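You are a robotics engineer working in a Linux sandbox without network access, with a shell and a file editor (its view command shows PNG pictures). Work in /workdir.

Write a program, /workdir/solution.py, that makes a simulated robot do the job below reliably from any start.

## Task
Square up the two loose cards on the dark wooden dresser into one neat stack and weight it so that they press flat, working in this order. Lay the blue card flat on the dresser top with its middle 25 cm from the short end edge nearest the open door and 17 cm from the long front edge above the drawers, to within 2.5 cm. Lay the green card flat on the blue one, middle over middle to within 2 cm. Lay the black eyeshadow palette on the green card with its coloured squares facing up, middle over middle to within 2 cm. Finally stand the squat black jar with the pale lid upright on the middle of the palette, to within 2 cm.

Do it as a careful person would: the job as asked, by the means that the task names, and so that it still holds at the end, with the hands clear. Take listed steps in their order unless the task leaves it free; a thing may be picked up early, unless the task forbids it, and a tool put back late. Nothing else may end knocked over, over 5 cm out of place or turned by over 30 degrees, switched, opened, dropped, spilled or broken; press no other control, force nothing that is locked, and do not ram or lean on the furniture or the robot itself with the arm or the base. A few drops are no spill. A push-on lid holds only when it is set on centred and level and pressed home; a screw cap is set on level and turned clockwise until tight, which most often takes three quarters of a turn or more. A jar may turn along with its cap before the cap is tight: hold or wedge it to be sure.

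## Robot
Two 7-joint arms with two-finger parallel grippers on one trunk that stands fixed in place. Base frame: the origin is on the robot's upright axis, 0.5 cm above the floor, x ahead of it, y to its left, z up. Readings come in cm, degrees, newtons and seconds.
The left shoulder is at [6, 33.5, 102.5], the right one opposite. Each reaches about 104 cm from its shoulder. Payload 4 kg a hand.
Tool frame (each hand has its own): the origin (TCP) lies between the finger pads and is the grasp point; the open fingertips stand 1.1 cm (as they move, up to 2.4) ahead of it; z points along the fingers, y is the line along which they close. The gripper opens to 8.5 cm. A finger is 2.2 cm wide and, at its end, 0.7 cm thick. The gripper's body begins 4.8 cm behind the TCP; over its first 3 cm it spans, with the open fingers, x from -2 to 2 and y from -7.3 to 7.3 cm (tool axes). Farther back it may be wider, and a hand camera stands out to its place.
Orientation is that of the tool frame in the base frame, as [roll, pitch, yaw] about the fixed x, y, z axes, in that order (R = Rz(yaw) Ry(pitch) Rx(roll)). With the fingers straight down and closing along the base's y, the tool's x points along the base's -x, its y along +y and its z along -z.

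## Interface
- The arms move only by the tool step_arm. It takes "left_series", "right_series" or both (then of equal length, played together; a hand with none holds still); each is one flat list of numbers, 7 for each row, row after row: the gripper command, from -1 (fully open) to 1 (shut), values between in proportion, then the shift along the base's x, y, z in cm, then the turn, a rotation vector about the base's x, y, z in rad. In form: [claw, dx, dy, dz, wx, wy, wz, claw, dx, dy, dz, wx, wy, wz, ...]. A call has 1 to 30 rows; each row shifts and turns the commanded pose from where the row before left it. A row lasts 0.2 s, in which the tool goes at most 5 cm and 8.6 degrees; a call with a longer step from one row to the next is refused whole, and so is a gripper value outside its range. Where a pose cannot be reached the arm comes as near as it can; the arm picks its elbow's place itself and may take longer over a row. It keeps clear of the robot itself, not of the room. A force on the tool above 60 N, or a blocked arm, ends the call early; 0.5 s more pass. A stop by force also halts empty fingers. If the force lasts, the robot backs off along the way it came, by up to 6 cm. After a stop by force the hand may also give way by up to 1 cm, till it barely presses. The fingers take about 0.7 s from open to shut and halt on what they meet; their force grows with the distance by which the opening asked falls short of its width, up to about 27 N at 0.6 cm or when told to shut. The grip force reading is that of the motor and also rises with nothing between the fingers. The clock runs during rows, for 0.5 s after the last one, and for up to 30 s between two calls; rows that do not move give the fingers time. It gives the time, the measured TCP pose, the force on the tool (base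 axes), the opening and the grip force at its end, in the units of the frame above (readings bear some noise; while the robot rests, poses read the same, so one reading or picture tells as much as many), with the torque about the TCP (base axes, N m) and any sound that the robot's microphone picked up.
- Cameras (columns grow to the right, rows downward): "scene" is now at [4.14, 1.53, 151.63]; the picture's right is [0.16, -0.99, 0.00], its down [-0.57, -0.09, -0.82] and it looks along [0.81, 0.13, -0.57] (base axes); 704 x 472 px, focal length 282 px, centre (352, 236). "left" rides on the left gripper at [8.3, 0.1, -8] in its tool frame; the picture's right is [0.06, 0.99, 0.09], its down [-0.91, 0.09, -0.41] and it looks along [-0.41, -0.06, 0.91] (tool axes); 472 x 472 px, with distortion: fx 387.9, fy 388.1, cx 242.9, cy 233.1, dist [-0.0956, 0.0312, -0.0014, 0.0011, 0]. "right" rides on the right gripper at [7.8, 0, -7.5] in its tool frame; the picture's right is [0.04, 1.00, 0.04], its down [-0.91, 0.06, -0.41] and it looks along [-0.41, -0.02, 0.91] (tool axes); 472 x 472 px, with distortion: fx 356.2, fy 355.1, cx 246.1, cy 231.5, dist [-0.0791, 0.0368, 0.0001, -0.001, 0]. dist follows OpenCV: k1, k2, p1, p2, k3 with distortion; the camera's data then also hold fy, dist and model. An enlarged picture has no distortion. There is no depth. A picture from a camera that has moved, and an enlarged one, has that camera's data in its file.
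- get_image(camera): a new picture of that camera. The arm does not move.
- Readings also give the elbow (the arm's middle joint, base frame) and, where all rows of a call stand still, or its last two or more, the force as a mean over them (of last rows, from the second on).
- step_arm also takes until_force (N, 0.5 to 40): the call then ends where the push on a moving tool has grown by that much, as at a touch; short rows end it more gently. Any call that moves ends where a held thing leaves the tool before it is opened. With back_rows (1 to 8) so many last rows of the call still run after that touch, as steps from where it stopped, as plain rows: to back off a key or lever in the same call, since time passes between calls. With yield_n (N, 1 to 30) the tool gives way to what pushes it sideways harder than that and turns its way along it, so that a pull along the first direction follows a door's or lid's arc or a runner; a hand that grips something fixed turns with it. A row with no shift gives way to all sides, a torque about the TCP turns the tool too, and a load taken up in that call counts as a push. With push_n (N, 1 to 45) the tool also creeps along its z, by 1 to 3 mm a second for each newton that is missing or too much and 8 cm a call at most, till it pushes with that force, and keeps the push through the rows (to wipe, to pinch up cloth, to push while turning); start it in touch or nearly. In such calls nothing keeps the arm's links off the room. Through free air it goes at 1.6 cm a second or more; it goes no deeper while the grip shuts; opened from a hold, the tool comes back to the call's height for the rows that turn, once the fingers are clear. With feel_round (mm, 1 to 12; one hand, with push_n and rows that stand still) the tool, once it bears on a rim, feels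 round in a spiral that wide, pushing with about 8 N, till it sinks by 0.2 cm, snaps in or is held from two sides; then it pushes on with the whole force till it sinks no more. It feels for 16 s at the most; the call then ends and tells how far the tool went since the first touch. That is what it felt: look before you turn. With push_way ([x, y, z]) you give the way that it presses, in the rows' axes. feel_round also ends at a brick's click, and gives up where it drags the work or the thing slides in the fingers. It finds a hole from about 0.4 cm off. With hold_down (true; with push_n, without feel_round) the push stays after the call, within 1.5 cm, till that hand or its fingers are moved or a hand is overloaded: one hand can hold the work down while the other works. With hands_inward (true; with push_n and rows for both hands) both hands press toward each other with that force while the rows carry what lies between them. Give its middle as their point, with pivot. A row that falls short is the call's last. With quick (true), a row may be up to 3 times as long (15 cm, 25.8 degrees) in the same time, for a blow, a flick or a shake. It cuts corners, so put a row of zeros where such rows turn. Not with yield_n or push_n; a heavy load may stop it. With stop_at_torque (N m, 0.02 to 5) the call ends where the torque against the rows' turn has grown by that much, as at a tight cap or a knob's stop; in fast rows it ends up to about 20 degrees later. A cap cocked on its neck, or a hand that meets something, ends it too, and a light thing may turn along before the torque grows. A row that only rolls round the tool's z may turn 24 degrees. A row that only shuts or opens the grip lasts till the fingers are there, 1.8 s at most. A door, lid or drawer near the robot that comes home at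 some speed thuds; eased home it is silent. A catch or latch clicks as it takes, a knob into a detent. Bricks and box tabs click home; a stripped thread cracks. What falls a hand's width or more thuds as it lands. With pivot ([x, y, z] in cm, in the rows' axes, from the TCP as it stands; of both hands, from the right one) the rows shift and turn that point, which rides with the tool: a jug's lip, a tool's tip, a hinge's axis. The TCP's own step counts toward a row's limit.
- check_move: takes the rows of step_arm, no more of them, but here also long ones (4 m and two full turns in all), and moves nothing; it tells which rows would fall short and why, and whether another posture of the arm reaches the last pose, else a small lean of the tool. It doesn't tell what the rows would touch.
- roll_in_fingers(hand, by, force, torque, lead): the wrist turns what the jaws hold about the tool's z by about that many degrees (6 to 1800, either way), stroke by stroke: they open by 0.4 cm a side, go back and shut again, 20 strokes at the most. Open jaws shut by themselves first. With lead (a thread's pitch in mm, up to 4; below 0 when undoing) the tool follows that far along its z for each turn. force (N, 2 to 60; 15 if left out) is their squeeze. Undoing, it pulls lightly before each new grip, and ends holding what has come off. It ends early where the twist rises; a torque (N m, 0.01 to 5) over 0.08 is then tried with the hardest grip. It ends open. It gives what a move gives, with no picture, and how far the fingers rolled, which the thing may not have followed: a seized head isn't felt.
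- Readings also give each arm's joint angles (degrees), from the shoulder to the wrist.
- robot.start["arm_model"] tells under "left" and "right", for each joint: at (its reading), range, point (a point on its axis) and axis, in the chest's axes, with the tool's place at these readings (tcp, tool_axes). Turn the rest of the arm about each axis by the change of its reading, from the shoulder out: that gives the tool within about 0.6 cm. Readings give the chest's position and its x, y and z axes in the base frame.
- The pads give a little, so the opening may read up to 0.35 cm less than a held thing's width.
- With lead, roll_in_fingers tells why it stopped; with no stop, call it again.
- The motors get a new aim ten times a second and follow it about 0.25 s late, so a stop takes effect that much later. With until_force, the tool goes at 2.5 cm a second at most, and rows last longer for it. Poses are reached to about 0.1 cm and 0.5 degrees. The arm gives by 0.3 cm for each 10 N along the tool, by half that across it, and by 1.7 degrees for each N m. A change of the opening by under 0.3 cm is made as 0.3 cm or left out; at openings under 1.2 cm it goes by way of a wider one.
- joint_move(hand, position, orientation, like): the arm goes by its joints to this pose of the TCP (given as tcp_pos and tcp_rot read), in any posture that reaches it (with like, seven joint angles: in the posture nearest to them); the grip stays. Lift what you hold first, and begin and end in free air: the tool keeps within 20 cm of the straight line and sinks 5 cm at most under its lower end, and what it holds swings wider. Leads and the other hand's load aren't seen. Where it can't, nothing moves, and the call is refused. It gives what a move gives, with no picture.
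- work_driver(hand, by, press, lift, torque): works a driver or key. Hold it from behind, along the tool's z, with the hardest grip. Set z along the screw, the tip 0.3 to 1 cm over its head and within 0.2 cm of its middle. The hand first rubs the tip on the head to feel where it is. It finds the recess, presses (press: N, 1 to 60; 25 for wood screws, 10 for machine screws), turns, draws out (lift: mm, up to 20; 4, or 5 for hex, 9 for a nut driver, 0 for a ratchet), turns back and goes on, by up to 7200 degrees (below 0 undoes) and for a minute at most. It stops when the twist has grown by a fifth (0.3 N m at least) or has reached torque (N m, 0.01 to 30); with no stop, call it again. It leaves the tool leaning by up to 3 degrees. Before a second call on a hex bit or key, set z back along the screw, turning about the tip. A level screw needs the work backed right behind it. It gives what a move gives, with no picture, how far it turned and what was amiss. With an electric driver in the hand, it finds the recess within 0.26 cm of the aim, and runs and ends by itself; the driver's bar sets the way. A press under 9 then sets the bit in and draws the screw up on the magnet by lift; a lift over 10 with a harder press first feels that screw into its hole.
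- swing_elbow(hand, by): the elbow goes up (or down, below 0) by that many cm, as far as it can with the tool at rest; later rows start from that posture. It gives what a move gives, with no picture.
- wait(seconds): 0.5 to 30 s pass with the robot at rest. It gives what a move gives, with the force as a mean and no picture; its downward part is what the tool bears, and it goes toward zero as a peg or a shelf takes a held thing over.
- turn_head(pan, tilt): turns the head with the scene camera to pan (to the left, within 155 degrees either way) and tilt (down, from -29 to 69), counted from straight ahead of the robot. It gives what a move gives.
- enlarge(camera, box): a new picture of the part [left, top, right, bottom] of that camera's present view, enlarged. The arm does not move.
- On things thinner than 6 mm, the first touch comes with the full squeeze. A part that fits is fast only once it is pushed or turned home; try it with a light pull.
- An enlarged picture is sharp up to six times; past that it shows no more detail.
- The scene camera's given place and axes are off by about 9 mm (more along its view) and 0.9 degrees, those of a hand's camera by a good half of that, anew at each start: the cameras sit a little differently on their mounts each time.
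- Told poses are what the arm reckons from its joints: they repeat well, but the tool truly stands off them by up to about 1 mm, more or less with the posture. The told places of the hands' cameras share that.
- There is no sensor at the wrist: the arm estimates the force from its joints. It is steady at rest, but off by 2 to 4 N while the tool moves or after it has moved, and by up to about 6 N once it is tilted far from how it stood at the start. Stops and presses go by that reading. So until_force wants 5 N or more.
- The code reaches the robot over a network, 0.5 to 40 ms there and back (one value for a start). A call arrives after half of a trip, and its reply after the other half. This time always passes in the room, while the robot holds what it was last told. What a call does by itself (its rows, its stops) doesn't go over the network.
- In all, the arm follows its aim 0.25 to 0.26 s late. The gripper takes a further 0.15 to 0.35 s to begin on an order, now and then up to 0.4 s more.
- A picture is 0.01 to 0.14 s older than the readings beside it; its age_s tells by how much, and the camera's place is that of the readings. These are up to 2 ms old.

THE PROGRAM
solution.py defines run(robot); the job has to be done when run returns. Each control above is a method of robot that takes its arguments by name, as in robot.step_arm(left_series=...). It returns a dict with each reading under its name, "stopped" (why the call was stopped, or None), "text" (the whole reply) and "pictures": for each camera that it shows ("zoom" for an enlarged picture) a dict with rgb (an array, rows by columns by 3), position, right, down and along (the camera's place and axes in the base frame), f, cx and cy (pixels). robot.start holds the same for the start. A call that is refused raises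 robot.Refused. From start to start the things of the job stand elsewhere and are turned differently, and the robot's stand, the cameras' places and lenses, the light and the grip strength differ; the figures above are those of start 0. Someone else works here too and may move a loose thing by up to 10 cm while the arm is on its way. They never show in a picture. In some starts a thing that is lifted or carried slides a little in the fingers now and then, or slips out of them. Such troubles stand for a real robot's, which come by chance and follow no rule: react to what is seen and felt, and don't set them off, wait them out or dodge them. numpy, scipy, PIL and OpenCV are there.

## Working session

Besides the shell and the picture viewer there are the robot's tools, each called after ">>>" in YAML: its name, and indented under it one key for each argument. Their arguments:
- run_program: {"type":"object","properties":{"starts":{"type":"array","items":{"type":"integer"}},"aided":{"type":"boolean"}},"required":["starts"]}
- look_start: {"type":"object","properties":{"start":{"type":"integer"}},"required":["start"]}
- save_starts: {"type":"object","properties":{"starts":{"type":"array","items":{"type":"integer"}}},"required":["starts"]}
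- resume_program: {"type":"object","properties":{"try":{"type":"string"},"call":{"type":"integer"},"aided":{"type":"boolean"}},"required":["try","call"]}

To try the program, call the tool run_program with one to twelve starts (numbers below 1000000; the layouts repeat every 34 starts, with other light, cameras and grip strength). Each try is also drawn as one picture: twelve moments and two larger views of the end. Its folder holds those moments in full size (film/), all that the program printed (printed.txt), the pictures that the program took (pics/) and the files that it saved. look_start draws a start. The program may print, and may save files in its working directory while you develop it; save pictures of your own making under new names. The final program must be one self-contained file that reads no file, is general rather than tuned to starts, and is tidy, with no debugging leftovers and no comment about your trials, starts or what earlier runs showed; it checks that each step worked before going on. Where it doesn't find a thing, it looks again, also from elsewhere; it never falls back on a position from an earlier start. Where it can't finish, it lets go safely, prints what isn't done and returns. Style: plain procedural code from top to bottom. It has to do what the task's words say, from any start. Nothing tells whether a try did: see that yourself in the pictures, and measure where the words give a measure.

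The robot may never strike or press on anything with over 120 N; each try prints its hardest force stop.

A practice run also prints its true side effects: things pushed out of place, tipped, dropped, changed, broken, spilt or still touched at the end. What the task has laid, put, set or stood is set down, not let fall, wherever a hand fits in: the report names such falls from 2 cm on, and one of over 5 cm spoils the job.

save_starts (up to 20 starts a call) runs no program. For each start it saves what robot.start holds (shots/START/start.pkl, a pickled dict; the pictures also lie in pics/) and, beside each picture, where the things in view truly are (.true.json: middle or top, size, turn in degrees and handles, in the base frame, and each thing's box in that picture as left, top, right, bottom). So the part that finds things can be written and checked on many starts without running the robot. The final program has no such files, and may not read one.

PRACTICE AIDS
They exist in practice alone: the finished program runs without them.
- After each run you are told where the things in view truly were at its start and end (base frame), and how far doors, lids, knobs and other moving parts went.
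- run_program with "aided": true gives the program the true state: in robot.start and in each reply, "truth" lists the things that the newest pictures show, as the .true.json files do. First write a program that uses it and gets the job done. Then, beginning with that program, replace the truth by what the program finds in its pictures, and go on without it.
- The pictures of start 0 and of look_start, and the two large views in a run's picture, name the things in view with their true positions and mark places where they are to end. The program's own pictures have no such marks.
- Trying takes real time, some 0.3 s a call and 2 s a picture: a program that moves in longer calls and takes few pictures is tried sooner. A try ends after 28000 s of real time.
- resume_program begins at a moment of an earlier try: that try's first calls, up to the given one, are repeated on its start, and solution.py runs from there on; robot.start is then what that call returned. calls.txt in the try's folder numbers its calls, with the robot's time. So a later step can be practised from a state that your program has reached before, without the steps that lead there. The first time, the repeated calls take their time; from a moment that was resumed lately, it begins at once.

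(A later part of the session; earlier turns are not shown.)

```bash
cd /workdir && cat src/a_head.py src/d_move.py
```

```text
"""Stack the blue card, the green card, the palette and the jar on the dresser.

The right arm does the work. Lengths are in cm and angles in degrees, in the base frame.
Places on the dresser are (u, v): u from its short end edge, v from its long front edge.
All that is known about the scene is kept in the dict `world`.
"""
import itertools

import cv2
import numpy as np
from scipy.ndimage import gaussian_filter1d, map_coordinates
from scipy.optimize import least_squares
from scipy.spatial.transform import Rotation

UP = np.array([0.0, 0.0, 1.0])
GOAL = (25.0, 17.0)
ORDER = ("blue", "green", "palette", "jar")
CARDS = ORDER[:2]
WITHIN = {"blue": 1.0, "green": 1.4, "palette": 1.0, "jar": 1.0}  # farther off, a thing is placed anew

# Length, width and height of the things; the pictures refine the first two.
SIZE = {"blue": (8.56, 5.4, 0.08), "green": (8.56, 5.4, 0.08),
        "palette": (10.0, 6.0, 1.3), "jar": (7.6, 7.6, 7.1)}
LID_RADIUS, LID_HEIGHT = 3.64, 1.7
PAN_PITCH, PAN_SIZE = (2.27, 2.58), (2.0, 2.28)

# The right arm.
SHOULDER = np.array([6.0, -33.3, 102.5])
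UPPER_ARM, FOREARM, HAND = 42.08, 31.43, 30.95
EASY_REACH = 70.0
OPEN = 8.5
HOVER = 11.0

# The back and the far part of the dresser, which the hand keeps out of: u from, to; v from, to; height.
KEEP_OUT = ((0, 11, 26.3, 42, 9.5),     # small toiletries
            (11, 21, 25.5, 42, 19),     # tall toiletries
            (20.6, 23, 24.3, 42, 100),  # the mirror's post
            (-10, 150, 41, 60, 100),    # the mirror and the wall
            (44, 53, 27, 42, 8),        # basket
            (53, 150, 0, 42, 36))       # bags
AMPLE, ENOUGH = 1.0, 0.3  # the room that a plan aims for, and the least that it may have


class Trouble(Exception):
    """A step did not go as planned."""


# ---------------------------------------------------------------- geometry

def heading(angle):
    return np.array([np.cos(np.radians(angle)), np.sin(np.radians(angle)), 0.0])


def spin(angle):
    return np.column_stack([heading(angle), heading(angle + 90), UP])


def half_turn(angle):
    """The smallest turn that does the same to a thing whose two ends are alike."""
    return (angle + 90) % 180 - 90


def apart(a, b):
    return float(np.hypot(a[0] - b[0], a[1] - b[1]))


def bearing(point):
    """The direction from the shoulder to a point."""
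    return float(np.degrees(np.arctan2(point[1] - SHOULDER[1], point[0] - SHOULDER[0])))


def hand_poses(points, azimuth, tilt, roll=0.0, offset=(0.0, 0.0, 0.0)):
    """Tool poses (n x 4 x 4) that bring the tool's point `offset` to the given points.

    The fingers lean by tilt from straight down toward azimuth; at roll 0 the camera is on top.
    """
    points = np.atleast_2d(points)
    azimuth, tilt, roll, _ = np.broadcast_arrays(azimuth, tilt, roll, points[:, 0])
    angles = np.column_stack([azimuth, 180 - tilt, 180 + roll])
    poses = np.tile(np.eye(4), (len(angles), 1, 1))
    poses[:, :3, :3] = Rotation.from_euler("ZYZ", angles, degrees=True).as_matrix()
    poses[:, :3, 3] = points - (poses[:, :3, :3] @ np.asarray(offset)[..., None])[..., 0]
    return poses


def shifted(poses, by):
    poses = np.array(poses, ndmin=3)
    poses[:, :3, 3] += by
    return poses


def transform(poses, points):
    """Points in tool axes, as they lie in the base frame at each pose."""
    return points @ np.swapaxes(poses[..., :3, :3], -1, -2) + poses[..., None, :3, 3]


def steps_between(poses):
    """The shifts and rotation vectors from each pose to the next."""
    turns = poses[1:, :3, :3] @ np.swapaxes(poses[:-1, :3, :3], 1, 2)
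    return np.diff(poses[:, :3, 3], axis=0), Rotation.from_matrix(turns).as_rotvec()


def subdivide(poses, step, turn):
    """The same path in steps of at most `step` cm and `turn` degrees."""
    parts = [poses[:1]]
    for pose, shift, rotation in zip(poses, *steps_between(poses)):
        count = int(max(np.linalg.norm(shift) / step, np.degrees(np.linalg.norm(rotation)) / turn)) + 1
        share = np.arange(1, count + 1)[:, None] / count
        part = shifted([pose] * count, share * shift)
        part[:, :3, :3] = Rotation.from_rotvec(share * rotation).as_matrix() @ pose[:3, :3]
        parts.append(part)
    return np.concatenate(parts)


def to_wrist(poses):
    return poses[:, :3, 3] - HAND * poses[:, :3, 2] - SHOULDER


def least_tilt(points, azimuth, least, roll=0.0, offset=(0.0, 0.0, 0.0)):
    """The smallest tilts at which the arm reaches these points with ease."""
    tilts = np.arange(least, 62, 0.5)
    arms = to_wrist(hand_poses(SHOULDER, 0.0, tilts, roll, offset))
    turns = Rotation.from_rotvec(np.outer(azimuth, UP), degrees=True).as_matrix()
    wrists = np.atleast_2d(points)[:, None] - SHOULDER + arms @ np.swapaxes(turns, 1, 2)
    return tilts[np.argmin(np.maximum(np.linalg.norm(wrists, axis=-1), EASY_REACH), axis=1)]


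def postures(poses, swivel=30.0):
    """Joint angles for tool poses, with the elbow up and swung outward by swivel."""
    wrist = to_wrist(poses)
    reach = np.linalg.norm(wrist, axis=1, keepdims=True)
    line = wrist / reach
    hinge = Rotation.from_rotvec(line * swivel, degrees=True).apply(np.cross(UP, line))
    hinge /= np.linalg.norm(hinge, axis=1, keepdims=True)
    bend = np.arccos(np.clip((reach ** 2 - UPPER_ARM ** 2 - FOREARM ** 2) / (2 * UPPER_ARM * FOREARM), -1, 1))
    upper = Rotation.from_rotvec(-hinge * np.arcsin(FOREARM * np.sin(bend) / reach)).apply(line)
    shoulder = Rotation.from_matrix(np.stack([np.cross(hinge, upper), hinge, upper], axis=-1))
    forearm = shoulder * Rotation.from_rotvec(bend * [0, 1, 0])
    hand = forearm.inv() * Rotation.from_matrix(poses[:, :3, :3] @ spin(180))
    angles = np.hstack([shoulder.as_euler("ZYZ"), bend, hand.as_euler("ZYZ")])
    return np.degrees(angles) * [1, 1, -1, 1, -1, 1, -1]


def tip_length(opening):
    """How far the fingertips stand ahead of the TCP."""
    return np.sqrt(5.715 ** 2 - (opening / 2 - 0.55) ** 2) - 3.295


def finger_points(opening, side):
    """Points on the hull of one finger and its links, in tool axes."""
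    tip, inner, knuckle = tip_length(opening), opening / 2, 6.4 + 0.9 * opening / OPEN
    profile = [(1.1, inner, tip), (1.1, inner + 0.7, tip), (1.1, inner + 1.4, tip - 1.2),
               (1.1, inner, tip - 3.7), (1.95, inner + 1.7, tip - 3.8),
               *np.linspace((1.5, inner + 2.2, tip - 3.8), (1.5, knuckle, -5.6), 5),
               (1.5, knuckle, -7.6), (1.95, 0.6, -4.8)]
    return np.array([(sign * x, side * y, z) for x, y, z in profile for sign in (-1, 1)])


def on_dresser(world, u, v):
    return np.append(world["corner"], world["top"]) + spin(world["angle"]) @ [u, v, 0.0]


def dresser_place(world, points):
    """(u, v, height over the top) of points."""
    return (points - on_dresser(world, 0, 0)) @ spin(world["angle"])


def tool_pose(world):
    pose = np.eye(4)
    pose[:3, :3] = Rotation.from_euler("xyz", world["reading"]["right_tcp_rot"], degrees=True).as_matrix()
    pose[:3, 3] = world["reading"]["right_tcp_pos"]
    return pose


def top_of(world, name):
    return world["things"][name]["foot"] + UP * SIZE[name][2]


def footprint(name, foot, yaw):
    """Points round a thing's foot, and its middle."""
    if name == "jar":
        rim = np.array([heading(angle) for angle in range(0, 360, 20)]) * SIZE[name][0] / 2
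    else:
        rim = np.array([(x, y, 0) for x in np.linspace(-0.5, 0.5, 7) for y in np.linspace(-0.5, 0.5, 5)
                        if max(abs(x), abs(y)) == 0.5]) * SIZE[name]
    return foot + np.vstack([rim, np.zeros(3)]) @ spin(yaw).T


# ---------------------------------------------------------------- moving

def follow(robot, world, poses, openings, step=3.0, **options):
    """Move the right hand through the poses. Returns why it was stopped, or None."""
    poses = np.concatenate([[tool_pose(world)], np.array(poses, ndmin=3)])
    rows = []
    for k, opening in enumerate(np.broadcast_to(openings, len(poses) - 1)):
        shifts, turns = steps_between(subdivide(poses[k:k + 2], step, min(8.0, 5 * step)))
        rows += [[1 - 2 * opening / OPEN, *shift, *turn] for shift, turn in zip(shifts, turns)]
    for first in range(0, len(rows), 30):
        world["reading"] = robot.step_arm(right_series=np.ravel(rows[first:first + 30]).tolist(), **options)
        if world["reading"]["stopped"]:
            break
    return world["reading"]["stopped"]


def move(robot, world, poses, openings, step=3.0, **options):
    """Follow the poses, and make sure that the hand arrives."""
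    for _ in range(2):
        stopped = follow(robot, world, poses, openings, step, **options)
        if stopped:
            raise Trouble(stopped)
        poses, openings = np.array(poses, ndmin=3)[-1], np.ravel(openings)[-1]
        shift, turn = steps_between(np.array([tool_pose(world), poses]))
        if np.linalg.norm(shift) < 0.7 and np.degrees(np.linalg.norm(turn)) < 4:
            return
    raise Trouble("the hand fell short")


def set_opening(robot, world, opening):
    """Open or shut the fingers, and return how far apart they end."""
    world["reading"] = robot.step_arm(right_series=[float(1 - 2 * opening / OPEN), 0, 0, 0, 0, 0, 0])
    return world["reading"]["right_width"]


def swing_to(robot, world, pose, hand="right", like=None):
    """Go by the joints to a pose in free air, into a posture with the elbow up."""
    angles = Rotation.from_matrix(pose[:3, :3]).as_euler("xyz", degrees=True)
    world["reading"] = robot.joint_move(hand=hand, position=pose[:3, 3].tolist(), orientation=angles.tolist(),
                                        like=like or postures(pose[None])[0].tolist())


def rest_pose():
    """The right hand's place off the dresser and out of the head camera's way."""
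    return hand_poses([46.0, -38.0, 104.0], 0.0, 15.0)[0]


def travel(robot, world, pose, opening):
    """Take the empty hand to a pose over the dresser, round whatever stands between."""
    here = tool_pose(world)
    widest = max(opening, world["reading"]["right_width"])

    def plan_detour(world, size):
        ends = np.array([here, pose])
        detour = shifted(ends, size * (0.6 * UP - heading(bearing(pose[:3, 3]))))
        path = np.array([here, *detour, pose]) if size else ends
        at_ends = min(AMPLE, hand_room(world, ends[:1], widest), hand_room(world, ends[1:], widest))
        return hand_room(world, path, widest) + AMPLE - at_ends + 0.2, path

    room, _, path = choose(world, plan_detour, [[0], [5], [12], [20]])
    if room < 0:
        raise Trouble("the way is blocked")
    move(robot, world, path[1:], opening, 3.5)


def touch_down(robot, world, pose, opening, early):
    """Lower the hand till it bears on something, which is expected at pose. Returns by how much sooner."""
    for _ in range(3):
        stopped = follow(robot, world, shifted(pose, -1.7 * UP), opening, 0.15, until_force=6)
        sooner = tool_pose(world)[2, 3] - pose[2, 3]
        if not stopped:
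            raise Trouble("the hand met nothing")
        if "force" not in stopped:
            raise Trouble(stopped)
        if sooner < early:
            break
    return sooner


def withdraw(robot, world):
    """Set down what the hand may hold, let go and back off into free air."""
    pose, width = tool_pose(world), world["reading"]["right_width"]
    fingers = pose[:3, 2]
    if world["reading"]["right_grasp_force"] > 10 and width > 2:
        follow(robot, world, shifted(pose, (world["top"] + 1 - pose[2, 3]) * UP), 0.0, 0.2, until_force=6)
    opening = min(OPEN, width + 2.0)
    set_opening(robot, world, opening)
    if fingers[2] > -0.3:
        follow(robot, world, shifted(tool_pose(world), -5 * fingers), opening, 1.0)
    rise = world["top"] + HOVER + 3 - tool_pose(world)[2, 3]
    if rise > 0:
        follow(robot, world, shifted(tool_pose(world), rise * (UP - 0.3 * heading(bearing(pose[:3, 3])))), opening)
    if fingers[2] > -0.3 or world["reading"]["right_elbow"][2] < SHOULDER[2]:
        follow(robot, world, shifted(tool_pose(world), 6 * (UP - heading(bearing(pose[:3, 3])))), opening)
        swing_to(robot, world, rest_pose())


# ---------------------------------------------------------------- looking

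def hand_view(robot, world):
    return make_view(world, robot.get_image(camera="right"), "right")


def head_view(robot, world, point, spread):
    """An enlarged picture from the head, `spread` cm to either side of a point."""
    whole = world["head"]
    size = np.array(whole["rgb"].shape[1::-1])
    half = size / size[0] * min(whole["f"] * spread / np.linalg.norm(point - whole["position"]), size[0] / 2)
    middle = np.clip(project(world, whole, point), half, size - half)
    box = np.round([*(middle - half), *(middle + half)]).astype(int).tolist()
    return make_view(world, robot.enlarge(camera="scene", box=box), "scene")


def survey(robot, world, pan):
    """Find the cards and the dresser's corner, and calibrate the cameras on the cards."""
    world["reading"] = robot.turn_head(pan=pan, tilt=45)
    world["head"] = make_view(world, robot.get_image(camera="scene"), "scene")
    world.pop("corner", None)
    ahead = 78 * heading(pan) + UP * world["top"]
    wide = head_view(robot, world, ahead, 45)
    world["things"] = {name: find(world, wide, name, ahead, 35) for name in CARDS}
    if not all(world["things"].values()):
        raise Trouble("the cards are not in sight")
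    between = np.mean([card["foot"] for card in world["things"].values()], axis=0)
    _, world["angle"], world["corner"] = find_dresser(world, [wide], between)

    views = [head_view(robot, world, on_dresser(world, 20, 15), 34)]
    front = on_dresser(world, 13, 10)
    for point, distance, swing, tilt, roll in ((front, 36, 0, 22, 0), (between, 26, 30, 35, 0),
                                               (between, 29, 0, 22, -60), (between, 26, -30, 35, 0),
                                               (between, 29, 0, 26, 55), (front, 36, -15, 22, 25)):
        options = [(point, distance, swing, tilt + more, roll) for more in (0, 8, 16)]
        room, _, pose = choose(world, plan_view, options)
        if room >= ENOUGH:
            move(robot, world, [pose[0]] * 3, OPEN, 4.0)
            views.append(hand_view(robot, world))

    sightings = []
    for view, (name, card) in itertools.product(views, world["things"].items()):
        found = find(world, view, name, card["foot"], 8)
        if found:
            yaw = card["yaw"] + half_turn(found["yaw"] - card["yaw"])
            sightings.append((view, name, fit_outline(world, view, name, found["foot"], yaw)))
    if len(sightings) < 10:
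        raise Trouble("the cards were seen in too few views")
    calibrate(world, sightings)
    score, world["angle"], world["corner"] = find_dresser(world, views, np.append(between[:2], world["top"]))
    if score < 0.25:
        raise Trouble("the dresser's edges are not clear")
    for name in ORDER[2:]:
        sights = (find(world, view, name, on_dresser(world, 24, 12), 26) for view in (views[0], views[-1]))
        world["things"][name] = next(filter(None, sights), None)
        if not world["things"][name]:
            raise Trouble(f"the {name} is not in sight")


def support_height(world, name, foot):
    """The height of what a thing stands on at that place."""
    under = [top_of(world, other)[2] for other in ORDER[:ORDER.index(name)]
             if apart(foot, world["things"][other]["foot"]) < 4.5]
    return max([world["top"], *under])


def note(world, name, found):
    foot = np.append(found["foot"][:2], support_height(world, name, found["foot"]))
    world["things"][name] = {"foot": foot, "yaw": found["yaw"]}


def covered(world, name):
    """Whether a later thing of the stack lies on this one."""
    thing = world["things"][name]
    later = loose_things(world, ORDER[:ORDER.index(name) + 1])
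    return bool(np.any(gaps(world, footprint(name, thing["foot"], thing["yaw"]), later, level=True) < -0.3))


def cards_overlap(world):
    return covered(without(world, ORDER[2:]), "blue")


def glance(world, view, name, least):
    """Note a thing's place if the view clearly shows it over `least` cm from where it was."""
    foot, share, support = world["things"][name]["foot"], 0.55, 0.75
    if covered(world, name):
        share, support = 0.25, 0.85
    view = behind(world, view, ORDER[ORDER.index(name) + 1:])
    for reach in (1.0, 12):
        found = find(world, view, name, foot, reach, share)
        if found and found["support"] > support:
            if apart(found["foot"], foot) > least:
                note(world, name, found)
            return


def look_round(robot, world, view, name):
    """Check on all the other things, from the head and in this view. Returns the farthest move seen."""
    before = dict(world["things"])
    for picture, least in ((head_view(robot, world, on_dresser(world, 22, 14), 36), 1.0), (view, 0.4)):
        for other in reversed(ORDER):
            if other != name:
                glance(world, picture, other, least)
    return max(apart(before[other]["foot"], world["things"][other]["foot"]) for other in ORDER)


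def look_at(robot, world, name):
    """Find a thing, or what lies on it, with the hand camera; failing that, from the head and other sides."""
    while covered(world, name):
        name = ORDER[ORDER.index(name) + 1]
    middle = on_dresser(world, 22, 14)
    for distance, swing in ((25, 0), (27, 0), (34, -20), (34, 25), (27, 10)):
        options = by_preference([top_of(world, name)], distance - 4 * (name == "jar") + np.array([0, 4, 10]),
                                swing + np.array([0, -15, 15]), (22, 32, 42), [0])
        room, _, pose = choose(world, plan_view, options)
        if room >= ENOUGH:
            travel(robot, world, pose[0], OPEN)
        view = hand_view(robot, world)
        expected = world["things"][name]["foot"]
        found = find(world, view, name, expected, 13)
        if found:
            note(world, name, found)
            foot = world["things"][name]["foot"]
            if found["seen"] > 0.75 and apart(foot, expected) < 4 and abs(foot[2] - expected[2]) < 0.5:
                look_round(robot, world, view, name)
                return
        else:
            travel(robot, world, rest_pose(), OPEN)
            found = find(world, head_view(robot, world, middle, 40), name, middle, 32)
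            if found:
                note(world, name, found)
    raise Trouble(f"the {name} is not in sight")


def confirm(robot, world, name, within):
    """Make sure, from close by, that a thing still lies where the hand is going.

    The fingers hide much of it, so a doubt that a look from above has since cleared is not raised again.
    """
    thing = world["things"][name]
    view = hand_view(robot, world)
    found = find(world, view, name, thing["foot"], 2, share=0.2)
    turned = found and name != "jar" and abs(half_turn(found["yaw"] - thing["yaw"])) > 5
    if not found or turned or apart(found["foot"], thing["foot"]) > within:
        if apart(world.pop("doubted", SHOULDER), thing["foot"]) > 0.4:
            world["doubted"] = thing["foot"]
            raise Trouble(f"the {name} is not where it was")
    if look_round(robot, world, view, name) > 1.5:
        raise Trouble("something has been moved")
```

```bash
cd /workdir && cat src/e_job.py
```

```text
# ---------------------------------------------------------------- actions

def glide(robot, world, poses, opening, push):
    """Set the fingertips down by touch, draw them along a planned path with that push, and lift off."""
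    move(robot, world, shifted(poses[1], UP), opening, 1.0, until_force=12)
    sooner = touch_down(robot, world, poses[1], opening, 0.5)
    if sooner > 0.7:
        raise Trouble("the fingertips met something above the top")
    if abs(sooner) > 0.12:
        world["top"] += sooner
        for name in ORDER:
            note(world, name, world["things"][name])
    poses = shifted(poses, sooner * UP)
    move(robot, world, [poses[1]] * 3 + list(poses[1:-1]), opening, 0.7, push_n=push, push_way=[0, 0, -1])
    move(robot, world, [shifted(poses[-2], 2 * UP)[0], poses[-1]], opening)


def slide(robot, world, name, stroke):
    """Press two fingertips on a card and draw it to a new pose."""
    poses, foot, yaw = stroke
    travel(robot, world, poses[0], OPEN)
    move(robot, world, shifted(poses[1], LAST_LOOK * UP), OPEN, 1.0, until_force=12)
    confirm(robot, world, name, 0.4)
    set_opening(robot, world, SLIDE_OPENING)
    glide(robot, world, poses, SLIDE_OPENING, 9)
    note(world, name, {"foot": foot, "yaw": yaw})


def square_up(robot, world):
    """Push in the green card's edges till it lies flush with the blue one."""
    for flush in (0.9, 0.5, 0.5, 0.6, 0.6, 0.7):
        worst = max((protrusion(world, side) for side in range(4)), key=lambda found: found[0])
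        if worst[0] < flush:
            return
        options = [[*worst, *rest] for rest in by_preference((0, -15, 15, -30, 30, -45, 45), (14, 30, 45))]
        poses = make_plan(robot, world, plan_nudge, options, ("jar", "palette"))
        set_opening(robot, world, 0.0)
        travel(robot, world, poses[0], 0.0)
        glide(robot, world, poses, 0.0, 6)
        look_at(robot, world, "green")


def carry(robot, world, name, path, foot, yaw):
    """Carry a held thing toward a pose, and note how far it came."""
    try:
        move(robot, world, path, 0.0, 1.5)
    finally:
        note(world, name, {"foot": foot + tool_pose(world)[:3, 3] - path[-1, :3, 3], "yaw": yaw})


def transfer(robot, world, name, plan):
    """Grip the palette or the jar, carry it low and set it down by touch."""
    (come, path, leave), foot, yaw = plan
    width = SIZE[name][1]
    travel(robot, world, come[0], OPEN)
    move(robot, world, come[1], OPEN, 1.0, until_force=12)
    confirm(robot, world, name, 0.35)
    move(robot, world, come[2], OPEN, 0.5, until_force=8)
    set_opening(robot, world, 0.0)
    if not -0.7 < set_opening(robot, world, 0.0) - width < 1.3:
        raise Trouble(f"the fingers did not close on the {name}")
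    carry(robot, world, name, path, foot, yaw)
    if world["reading"]["right_width"] < width - 1.0:
        raise Trouble(f"the {name} slipped out")

    hanging = foot + UP * (path[1, 2, 3] - leave[0, 2, 3])
    found = find(world, hand_view(robot, world), name, hanging, 2.0)
    if found and apart(found["foot"], hanging) > 0.3:
        leave = shifted(leave, hanging - found["foot"])
        move(robot, world, shifted(path[1], hanging - found["foot"]), 0.0, 1.0)
    sooner = touch_down(robot, world, leave[0], 0.0, 0.25)
    opening = min(OPEN, world["reading"]["right_width"] + 1.8)
    set_opening(robot, world, opening)
    move(robot, world, shifted(leave, [(sooner + 1.5) * UP, 0 * UP]), opening, 1.5)


def set_aside(robot, world, name, room_left):
    """Move a thing to the nearest spot where room_left(world) is ample. Returns whether there was one."""
    look_at(robot, world, name)
    spots = [on_dresser(world, u, v) for u in np.arange(5, 46, 2.5) for v in np.arange(5.5, 21, 2.5)
             if apart((u, v), GOAL) > 12]
    spots.sort(key=lambda spot: apart(spot, world["things"][name]["foot"]) + 2 * max(apart(spot, SHOULDER), 82))
    room, _, plan = choose(world, plan_aside, [[name, spot, room_left] for spot in spots])
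    if room >= ENOUGH:
        (slide if name in CARDS else transfer)(robot, world, name, plan)
        look_at(robot, world, name)
    return room >= ENOUGH


def make_plan(robot, world, build, options, movable):
    """Choose a plan. If things are in its way, set one aside and have the step begun anew."""
    for count in range(len(movable) + 1):
        for names in itertools.combinations(movable, count):
            room, option, plan = choose(without(world, names), build, options)
            if room >= ENOUGH and not names:
                return plan

            def room_left(changed):
                return build(without(changed, names[1:]), *option)[0] + AMPLE - min(room - 0.01, 0.7)

            if room >= ENOUGH and set_aside(robot, world, names[0], room_left):
                raise Trouble(f"the {names[0]} had to be set aside")
    raise Trouble("there is no room for the hand")


def place_blue(robot, world):
    """Slide the blue card to the goal, turned so that the rest can be laid on it."""
    goal = on_dresser(world, *GOAL)
    if cards_overlap(world):
        square_up(robot, world)
        stroke = make_plan(robot, world, lambda scene, *option: plan_slide(without(scene, ["blue"]), *option),
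                           slide_options("green", goal, world["things"]["green"]["yaw"])[:1], ("jar", "palette"))
        slide(robot, world, "green", stroke)  # the blue card goes along under it
        note(world, "blue", world["things"]["green"])
        return

    swings = [[swing] for swing in (10, 20, 0, 28, -10, 36, -20, -30)]
    yaw = make_plan(robot, world, plan_stack, swings, ("jar", "palette", "green"))
    options = slide_options("blue", goal, yaw)
    slide(robot, world, "blue", make_plan(robot, world, plan_slide, options, ("jar", "palette", "green")))


def lay_green(robot, world, pinch, route):
    """Pinch the green card's overhanging end, carry it over and let it down on the blue one."""
    (reach_in, lift, _, depth), (path, azimuth) = pinch, route
    target = top_of(world, "blue")
    set_opening(robot, world, PINCH_OPENING)
    swing_to(robot, world, reach_in[0])
    move(robot, world, reach_in[1], PINCH_OPENING)
    before = dict(world["things"])
    view = head_view(robot, world, on_dresser(world, 15, 14), 30)
    for name in reversed(ORDER):
        glance(world, view, name, 1.0)
        if world["things"][name] is not before[name]:
            raise Trouble(f"the {name} is not where it was")

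    move(robot, world, reach_in[2], PINCH_OPENING, 0.5, until_force=9)
    set_opening(robot, world, 1.3)
    set_opening(robot, world, 0.0)
    carry(robot, world, "green", np.concatenate([lift, path]), target, azimuth)
    down, openings, leave = lay_path(target, azimuth, depth)
    move(robot, world, shifted(down[0], -openings[0] / 2 * down[0, :3, 1]), 0.0, 0.5)
    set_opening(robot, world, openings[0])
    move(robot, world, down, openings, 1.5)
    move(robot, world, leave[0], PINCH_OPENING, 0.4)
    move(robot, world, leave[1], PINCH_OPENING)


def place_green(robot, world):
    """Slide the green card over the end edge; once it is there, lay it on the blue one and square it up."""
    card = world["things"]["green"]
    if not cards_overlap(world):
        room, pinch = plan_pinch(world, card["foot"], card["yaw"])
        _, lift, azimuth, depth = pinch
        if depth < 1.4 or room < ENOUGH:
            v = min(dresser_place(world, card["foot"])[1], 19.0)
            options = by_preference((0, 10, 18, 25, 30), sorted(range(7, 23, 2), key=lambda other: abs(other - v)))
            foot, yaw = make_plan(robot, world, plan_overhang, options, ("jar", "palette"))
            options = slide_options("green", foot, yaw)
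            slide(robot, world, "green", make_plan(robot, world, plan_slide, options, ("jar", "palette", "blue")))
            return
        options = carry_options(transform(lift[-1], far_end(depth))[0], azimuth, depth)
        lay_green(robot, world, pinch, make_plan(robot, world, plan_carry, options, ("jar", "palette")))
        look_at(robot, world, "green")
    if cards_overlap(world):
        square_up(robot, world)


def place_on_stack(robot, world, name):
    """Set the palette on the green card, or the jar on the palette."""
    under = ORDER[ORDER.index(name) - 1]
    foot, yaw = top_of(world, under), world["things"][under]["yaw"]
    plan = make_plan(robot, world, plan_transfer, transfer_options(name, foot, yaw), ORDER[ORDER.index(name) + 1:])
    transfer(robot, world, name, plan)


def remaining(world):
    """The things that are still to be placed, by what was last seen of them."""
    target = on_dresser(world, *GOAL)
    swing = half_turn(world["things"]["blue"]["yaw"] - bearing(target))
    if not covered(world, "blue") and plan_stack(without(world, ["green"]), swing)[0] < ENOUGH / 2:
        return ORDER
    for index, name in enumerate(ORDER):
        if apart(world["things"][name]["foot"], target) > (1.8 if covered(world, name) else WITHIN[name]):
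            return ORDER[index:]
        target = world["things"][name]["foot"]
    return ()


def run(robot):
    world = {"reading": robot.start, "mounts": {"right": np.zeros(6), "scene": np.zeros(6)},
             "top": 78.0}  # a dresser's usual height, to aim the first look by
    pose, camera = tool_pose(world), robot.start["pictures"]["right"]
    world["eye"] = (camera["position"] - pose[:3, 3]) @ pose[:3, :3]
    world["gaze"] = camera["along"] @ pose[:3, :3]
    swing_to(robot, world, hand_poses([38.0, 27.0, 112.0], 20.0, 0.0, 180.0)[0], "left", [0, 10, -20, 90, 0, 80, 140])

    for pan in (0, -8, 12, -25):
        try:
            swing_to(robot, world, rest_pose())
            survey(robot, world, pan)
            break
        except (Trouble, robot.Refused) as trouble:
            print(f"Looking again: {trouble}.")
    else:
        print("Not done: the dresser and its things were not found, so nothing was moved.")
        return

    left, seen = ORDER, None
    for _ in range(24):
        name = left[0]
        try:
            if seen == name:
                if name == "blue":
                    place_blue(robot, world)
                elif name == "green":
                    place_green(robot, world)
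                else:
                    place_on_stack(robot, world, name)
            look_at(robot, world, name)
            left, seen = remaining(world), name
        except (Trouble, robot.Refused) as trouble:
            print(f"Trying the {name} again: {trouble}.")
            seen = None
            withdraw(robot, world)
        if not left:
            break

    follow(robot, world, rest_pose(), OPEN, 4.0)
    print(f"Not done: {', '.join(left)} not in place." if left else "Done: the stack is built and weighted.")
```

```bash
cd /workdir && cat src/c_plan.py
```

```text
# ---------------------------------------------------------------- room for the hand

def loose_things(world, ignore=()):
    """Upright rounded boxes, a row each: u, v, turn, half length, half width, radius, height."""
    boxes = []
    for name, thing in world["things"].items():
        if name not in ignore:
            u, v, height = dresser_place(world, top_of(world, name))
            length, width = np.divide(SIZE[name][:2], 2)
            shape = (0, 0, width) if name == "jar" else (length, width, 0)
            boxes.append((u, v, np.radians(thing["yaw"] - world["angle"]), *shape, height))
    return np.reshape(boxes, (-1, 7))


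def obstacles(world, ignore=()):
    fixed = [((u0 + u1) / 2, (v0 + v1) / 2, 0, (u1 - u0) / 2, (v1 - v0) / 2, 0, height)
             for u0, u1, v0, v1, height in KEEP_OUT]
    return np.vstack([fixed, loose_things(world, ignore)])


def gaps(world, points, boxes, level=False):
    """The distance of each point from each box; with level, as seen from above."""
    u, v, turn, length, width, radius, height = boxes.T
    place = dresser_place(world, points)[..., None]
    du, dv = place[..., 0, :] - u, place[..., 1, :] - v
    along = np.abs(du * np.cos(turn) + dv * np.sin(turn)) - length
    across = np.abs(dv * np.cos(turn) - du * np.sin(turn)) - width

    def corner_distance(a, b):
        return np.hypot(np.maximum(a, 0), np.maximum(b, 0)) + np.minimum(np.maximum(a, b), 0)

    beside = corner_distance(along, across) - radius
    return beside if level else corner_distance(beside, place[..., 2, :] - height)


def hand_room(world, poses, opening, ignore=()):
    """The least room along a path: from things, from the dresser and from the arm's limits."""
    poses = subdivide(poses, 2.0, 10.0)
    fingers = np.vstack([finger_points(opening, -1), finger_points(opening, 1)])
    body = np.array([(0, 0, z, 3.9) for z in (-11, -14, -18, -22, -26, -31)]
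                    + [(-4.2, y, z, 1.2) for y in (-1.2, 1.2) for z in (-9, -11.2)]
                    + [(6, y, -14.7, 2.0) for y in (-3.2, 0, 3.2)]
                    + [(*(world["eye"] - 1.6 * world["gaze"]), 2.4)])
    points = np.vstack([fingers, body[:, :3]])
    radii = np.append(np.zeros(len(fingers)), body[:, 3])[:, None]
    boxes = np.vstack([obstacles(world, CARDS + tuple(ignore)), (75, 21, 0, 75, 21, 0, 0)])
    room = gaps(world, transform(poses, points), boxes) - radii
    room[:, points[:, 2] > tip_length(opening) - 2, -1] = np.inf  # the fingertips work at the top
    joints = np.abs(postures(poses)).max(axis=0)
    reach = np.linalg.norm(to_wrist(poses), axis=1).max()
    return min(room.min(), (UPPER_ARM + FOREARM - 0.5 - reach) / 2,
               (120 - joints[5]) / 10, (175 - joints[6]) / 20)


def load_room(world, name, poses, points, ignore=(), level=False):
    """The least room of a thing that goes with the hand; near the path's ends, less will do."""
    poses = subdivide(poses, 1.0, 6.0)
    room = gaps(world, transform(poses, points), obstacles(world, (name, *ignore)), level).min(axis=1)
    gone = np.append(0, np.cumsum(np.linalg.norm(steps_between(poses)[0], axis=1)))[:, None]
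    wanted = np.minimum(room[0] + 0.08 * gone, np.maximum(room[-1], 0.6) + 0.08 * (gone[-1] - gone))
    return AMPLE + 0.1 + np.min(room - np.minimum(wanted, AMPLE))


def choose(world, build, options):
    """The first option whose plan has ample room, else the roomiest: (room, option, plan)."""
    best = (-np.inf, None, None)
    for option in options:
        room, plan = build(world, *option)
        if room > best[0] + 0.05 or room >= AMPLE:
            best = (room, option, plan)
        if room >= AMPLE:
            break
    return best


def by_preference(*choices):
    """All combinations, those first that come early in each list."""
    ranked = itertools.product(*(enumerate(choice) for choice in choices))
    return [[value for _, value in combination]
            for combination in sorted(ranked, key=lambda pairs: sum(rank for rank, _ in pairs))]


def imagine(world, name, foot, yaw):
    """The world with one thing elsewhere."""
    return dict(world, things={**world["things"], name: {"foot": foot, "yaw": yaw}})


def without(world, names):
    """The world with some things gone."""
    return dict(world, things={name: thing for name, thing in world["things"].items() if name not in names})


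# ---------------------------------------------------------------- plans

SLIDE_OPENING = 3.8
PINCH_OPENING = 3.0
PINCH_ROLL = -90.0
LAY_TILT = 37.0
LAST_LOOK = 3.5


def plan_view(world, point, distance, swing, tilt, roll):
    """The hand camera looks at a point from that far."""
    offset, azimuth = world["eye"] + distance * world["gaze"], bearing(point) + swing
    pose = hand_poses(point, azimuth, least_tilt(point, azimuth, tilt, roll, offset), roll, offset)
    return hand_room(world, pose, OPEN), pose


def fingertip_path(points, azimuth, tilt, opening):
    """Poses that bring the fingertips down, along the points and up again."""
    points = np.vstack([points[0] + UP * HOVER, points, points[-1] + UP * HOVER])
    azimuth = np.pad(azimuth, 1, mode="edge")
    edge = (-1.1, 0.0, tip_length(opening))
    return hand_poses(points, azimuth, least_tilt(points, azimuth, tilt, 0.0, edge), 0.0, edge)


def plan_stroke(world, name, foot, yaw, swing, bow, turning, end, tilt):
    """Two fingertips on one end of a card slide it to a new pose; it turns best while it travels."""
    card = world["things"][name]
    turn, way = half_turn(yaw - card["yaw"]), (foot - card["foot"]) * [1, 1, 0]
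    length, ahead = np.linalg.norm(way), bearing(foot - way / 2)
    share = np.linspace(0, 1, int(length + abs(bow) + abs(turn) / 9) + 3)
    aside = np.cross(UP, way / length if length > 2 else heading(ahead))
    bend = np.clip((share - turning[0]) / (turning[1] - turning[0]), 0, 1)
    middles = top_of(world, name) + np.outer(share, way) + np.outer(2 * bend * (1 - bend), bow * aside)
    azimuth = ahead + swing + turn * (bend - 0.5)
    skew = half_turn(card["yaw"] - azimuth[0])
    lead = end * min(2.8, 3.7 - 2.3 * abs(heading(skew)[1]))
    points = middles + lead * np.array([heading(angle + skew) for angle in azimuth])

    upright = hand_poses(points, azimuth, 0.0)
    held = transform(np.linalg.inv(upright[0]), footprint(name, card["foot"], card["yaw"]))
    tips = dresser_place(world, transform(upright, np.array([(0, -2.3, 0), (0, 2.3, 0)])))
    inside = dresser_place(world, middles)[:, :2]
    travel_in_turn = np.linalg.norm(np.diff(points, axis=0), axis=1)[np.diff(bend) > 0].sum()
    room = min(load_room(world, name, upright, held, level=True), tips[..., :2].min(),
               AMPLE + 0.1 + np.min(inside - np.minimum(inside[[0, -1]].min(axis=0), 3.0)),
               ENOUGH + 5 * (travel_in_turn + 0.5) / max(abs(turn), 1.0))
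    if room < 0:
        return room, None

    poses = fingertip_path(points, azimuth, tilt, SLIDE_OPENING)
    return min(room, hand_room(world, poses, SLIDE_OPENING),
               hand_room(world, shifted(poses[1], LAST_LOOK * UP), OPEN)), poses


def best_stroke(world, name, foot, yaw):
    options = by_preference([name], [foot], [yaw], (0, 15, -15, 30, -30, -50), (0, 3, -3, 7, -7, 12, -12, 20, -20),
                            ((0.0, 1.0), (0.35, 1.0), (0.0, 0.55), (0.6, 1.0)), (1, -1), (14, 30))
    room, _, poses = choose(world, plan_stroke, options[:600])
    return room, (poses, foot, yaw)


def plan_slide(world, name, foot, yaw, share, turn_share):
    """The next stroke of a card toward a pose, with a stop after those shares of the way and the turn."""
    card = world["things"][name]
    stop = card["foot"] + share * (foot - card["foot"]), card["yaw"] + turn_share * half_turn(yaw - card["yaw"])
    if share and apart(stop[0], card["foot"]) < 2:
        return 0.0, None
    room, stroke = best_stroke(imagine(world, name, *stop), name, foot, yaw)
    if room < ENOUGH:
        return room, None
    if not share:
        return room + 0.35, stroke  # a single stroke is worth some room
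    first_room, stroke = best_stroke(world, name, *stop)
    return min(room, first_room), stroke


def slide_options(name, foot, yaw):
    stops = ((0.0, 0.0), (0.5, 0.0), (0.75, 0.45), (0.75, 0.0), (0.3, 0.0), (1.0, 0.4), (1.0, 0.0))
    return [[name, foot, yaw, *stop] for stop in stops]


def pinch_depth(world, foot, yaw):
    """How far the fingers can go on to an overhanging card and stay clear of the dresser."""
    skew = np.radians(half_turn(yaw - world["angle"]))
    short = (dresser_place(world, foot)[0] + 0.5) / np.cos(skew) + 1.1 * abs(np.tan(skew))
    return min(2.0, SIZE["green"][0] / 2 - short)


def far_end(depth):
    """The middle of a pinched card's far end, in tool axes."""
    return np.array([0.0, 0.0, tip_length(0.0) + SIZE["green"][0] - depth])


def plan_pinch(world, foot, yaw):
    """The level hand takes the green card's overhanging end by its faces and tips it up."""
    azimuth = world["angle"] + half_turn(yaw - world["angle"])
    depth = pinch_depth(world, foot, yaw)
    end = foot + heading(azimuth) * SIZE["green"][0] / 2 + UP * SIZE["green"][2] / 2
    back = -heading(azimuth)
    reach_in = hand_poses([end + 6 * back + 12 * UP, end + 5 * back, end], azimuth, 90.0, PINCH_ROLL, far_end(depth))
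    tilts = np.linspace(90, LAY_TILT, 9)
    lift = hand_poses(end + np.outer(np.linspace(0.6, 1.1, 9), UP) - np.outer(np.linspace(0, 2, 9), back),
                      azimuth, tilts, PINCH_ROLL, far_end(depth))
    lying = gaps(world, footprint("green", foot - back, yaw), obstacles(world, ["green"]), level=True).min()
    room = min(lying, hand_room(world, reach_in, PINCH_OPENING), hand_room(world, lift, 0.0))
    return room, (reach_in, lift, azimuth, depth)


def plan_overhang(world, skew, v):
    """A pose of the green card over the end edge from which it can be pinched."""
    foot, yaw = on_dresser(world, 1.2, v), world["angle"] + skew
    return plan_pinch(world, foot, yaw)[0] - 0.2, (foot, yaw)


def lay_path(target, azimuth, depth):
    """Poses and openings that let a slanting card down flat on the lower finger, then leave."""
    length, ahead = SIZE["green"][0], heading(azimuth)
    slants = np.radians(np.linspace(90 - LAY_TILT, 10, 12))
    openings = np.minimum(np.linspace(0.6, 8.0, 12), PINCH_OPENING)
    near_ends = target - 0.35 * ahead + length * (np.outer(0.5 - np.cos(slants), ahead) + np.outer(np.sin(slants), UP))
    overlaps = np.linspace(max(depth - 0.8, 0.9), 0.8, 12)
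    rests = np.column_stack([0 * openings, -openings / 2, tip_length(openings) - overlaps])
    down = hand_poses(near_ends, azimuth, LAY_TILT, PINCH_ROLL, rests)
    leave = shifted([down[-1]] * 2, [-2.2 * ahead, -4.5 * ahead + HOVER * UP])
    return down, openings, leave


def plan_carry(world, start, start_azimuth, depth, height, bow, turning):
    """The pinched card goes, far end low, from `start` to over the blue card."""
    target = top_of(world, "blue")
    azimuth = bearing(target) + half_turn(world["things"]["blue"]["yaw"] - bearing(target))
    way = (target + heading(azimuth) * (SIZE["green"][0] / 2 - 1) - start) * [1, 1, 0]
    share = np.linspace(0, 1, 20)
    ends = start + np.outer(share, way) + np.outer(2 * share * (1 - share), bow * np.cross(UP, way) / apart(way, UP))
    ends[1:-1, 2] = world["top"] + height
    turned = np.clip((share - turning[0]) / (turning[1] - turning[0]), 0, 1)
    poses = hand_poses(ends, start_azimuth + turned * (azimuth - start_azimuth), LAY_TILT, PINCH_ROLL, far_end(depth))
    card = far_end(depth) + [(x, 0, -z) for x in (-2.7, 0, 2.7) for z in (0, 2, 4, 6, 8.5)]
    down, _, leave = lay_path(target, azimuth, depth)
    room = min(gaps(world, transform(subdivide(poses, 1.5, 8.0), card), obstacles(world, CARDS)).min(),
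               hand_room(world, poses, 0.0), hand_room(world, np.concatenate([down, leave]), PINCH_OPENING))
    return room, (poses, azimuth)


def carry_options(start, azimuth, depth):
    return [[start, azimuth, depth, height, *rest] for height in (1.1, 2.2)
            for rest in by_preference((0, 3, -3, 7, -7), ((0.1, 1.0), (0.5, 1.0), (0.0, 0.6)))]


def protrusion(world, side):
    """How far the green card sticks out over one side of the blue one: (depth, where, outward)."""
    blue, green = (world["things"][name] for name in CARDS)
    outward = heading(blue["yaw"] + 90 * side)
    points, normals = outline("green", green["yaw"], 1.0, None)
    edge = green["foot"] + points[normals @ outward > 0.7]
    over = (edge - blue["foot"]) @ outward - SIZE["blue"][side % 2] / 2
    weights = np.maximum(over, 0.01) ** 2
    depth = min(np.average(over, 0, weights), 1.3 * (green["foot"] - blue["foot"]) @ outward + 0.9)
    return depth, np.append(np.average(edge, 0, weights)[:2], world["top"]), outward


def plan_nudge(world, depth, where, outward, swing, tilt):
    """The shut fingertips glide on the top and push in the green card's edge."""
    azimuth = bearing(where) + swing
    points = where + np.outer(np.array([1.2, 0.1 - depth]) + 0.7 * abs(outward @ heading(azimuth + 90)), outward)
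    poses = fingertip_path(points, [azimuth] * 2, tilt, 0.0)
    card = world["things"]["green"]
    lying = gaps(world, footprint("green", card["foot"], card["yaw"]), loose_things(world, CARDS), level=True)
    return min(hand_room(world, poses, 0.0), AMPLE + 0.3 + 3 * lying.min(initial=0.0)), poses


def grip_pose(name, foot, azimuth, tilt):
    """The tool's pose when it holds the palette low by its long sides, or the jar under its lid."""
    if name == "jar":
        lean = np.radians(tilt)
        height = SIZE[name][2] - (4.3 - LID_RADIUS * np.sin(lean)) / np.cos(lean)
        return hand_poses(foot + UP * height, azimuth, tilt)
    pad_corner = (-1.1, 0.0, tip_length(SIZE[name][1]))
    return hand_poses(foot + UP * 0.3, azimuth, tilt, 0.0, pad_corner)


def transfer_options(name, foot, yaw):
    if name == "jar":
        return by_preference([name], [foot], [yaw], (0, 15, -15, 30, -30, 50), (0, 15, -15, 30),
                             range(22, 50, 3), [0.0], (1.0, 0.3))
    return [[name, foot, yaw, skew, skew, *rest] for skew in (0, -12, 12, -20, 20, -25, 25)
            for rest in by_preference(range(24, 62, 3), (0.0, 2.0), (0.4, 1.0, 0.0))]


def plan_transfer(world, name, foot, yaw, take_swing, put_swing, tilt, short, slant):
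    """Take the palette or the jar, `short` cm before its middle, and set it down elsewhere."""
    thing = world["things"][name]
    take, put = bearing(thing["foot"]), bearing(foot)
    if name == "palette":
        take, put = take + half_turn(thing["yaw"] - take), put + half_turn(yaw - put)
    first = grip_pose(name, thing["foot"] - short * heading(take), take + take_swing, tilt)
    last = grip_pose(name, foot - short * heading(put), put + put_swing, tilt)
    take, put = take + take_swing, put + put_swing
    rise = HOVER - (3.0 if name == "jar" else 1.0)
    back = slant * rise * min(np.tan(np.radians(tilt)), 0.8)
    come = shifted([first[0]] * 3, [rise * UP - back * heading(take), (rise * UP - back * heading(take)) / 2, 0 * UP])
    leave = shifted([last[0]] * 2, [0 * UP, rise * UP - back * heading(put)])
    if name == "palette":
        come[1] = shifted(first, 2.5 * UP)
    level = max(foot[2], thing["foot"][2], world["top"] + (1.5 if name == "jar" else 0.0)) + 1.8
    carry = np.concatenate([shifted(first, (level - thing["foot"][2]) * UP), shifted(last, (level - foot[2]) * UP)])
    held = transform(np.linalg.inv(last[0]), footprint(name, foot, yaw))
    room = min(hand_room(world, np.concatenate([come, carry, leave]), OPEN, [name]),
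               load_room(world, name, carry, held, CARDS))
    return room, ((come, carry, leave), foot, yaw)


def plan_aside(world, name, foot, room_left):
    """Move a thing to a free spot, from where it leaves room_left(world) to the work at hand."""
    yaw = bearing(foot) + 15 if name == "palette" else world["things"][name]["yaw"]
    rim = footprint(name, foot, yaw)
    room = min(gaps(world, rim, obstacles(world, [name]), level=True).min() - 1.0,
               dresser_place(world, rim)[:, :2].min() + 0.5)
    if room >= ENOUGH:
        room = min(room, room_left(imagine(world, name, foot, yaw)))
    if room < ENOUGH:
        return room, None
    if name in CARDS:
        way_room, plan = best_stroke(world, name, foot, yaw)
    else:
        way_room, _, plan = choose(world, plan_transfer, transfer_options(name, foot, yaw))
    return (room if way_room >= ENOUGH else way_room), plan


def plan_stack(world, swing):
    """A direction for the stack in which the green card and the palette can be laid on it."""
    goal = on_dresser(world, *GOAL)
    yaw = bearing(goal) + swing
    down, _, leave = lay_path(goal, yaw, 2.0)
    room = min(gaps(world, footprint("blue", goal, yaw), obstacles(world, ["blue"]), level=True).min() - 0.5,
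               hand_room(world, np.concatenate([down, leave]), PINCH_OPENING) - 0.3)
    if room >= ENOUGH:
        options = transfer_options("palette", goal, yaw)[:60]
        room = min(room, choose(imagine(world, "palette", goal, yaw), plan_transfer, options)[0])
    return room, yaw
```

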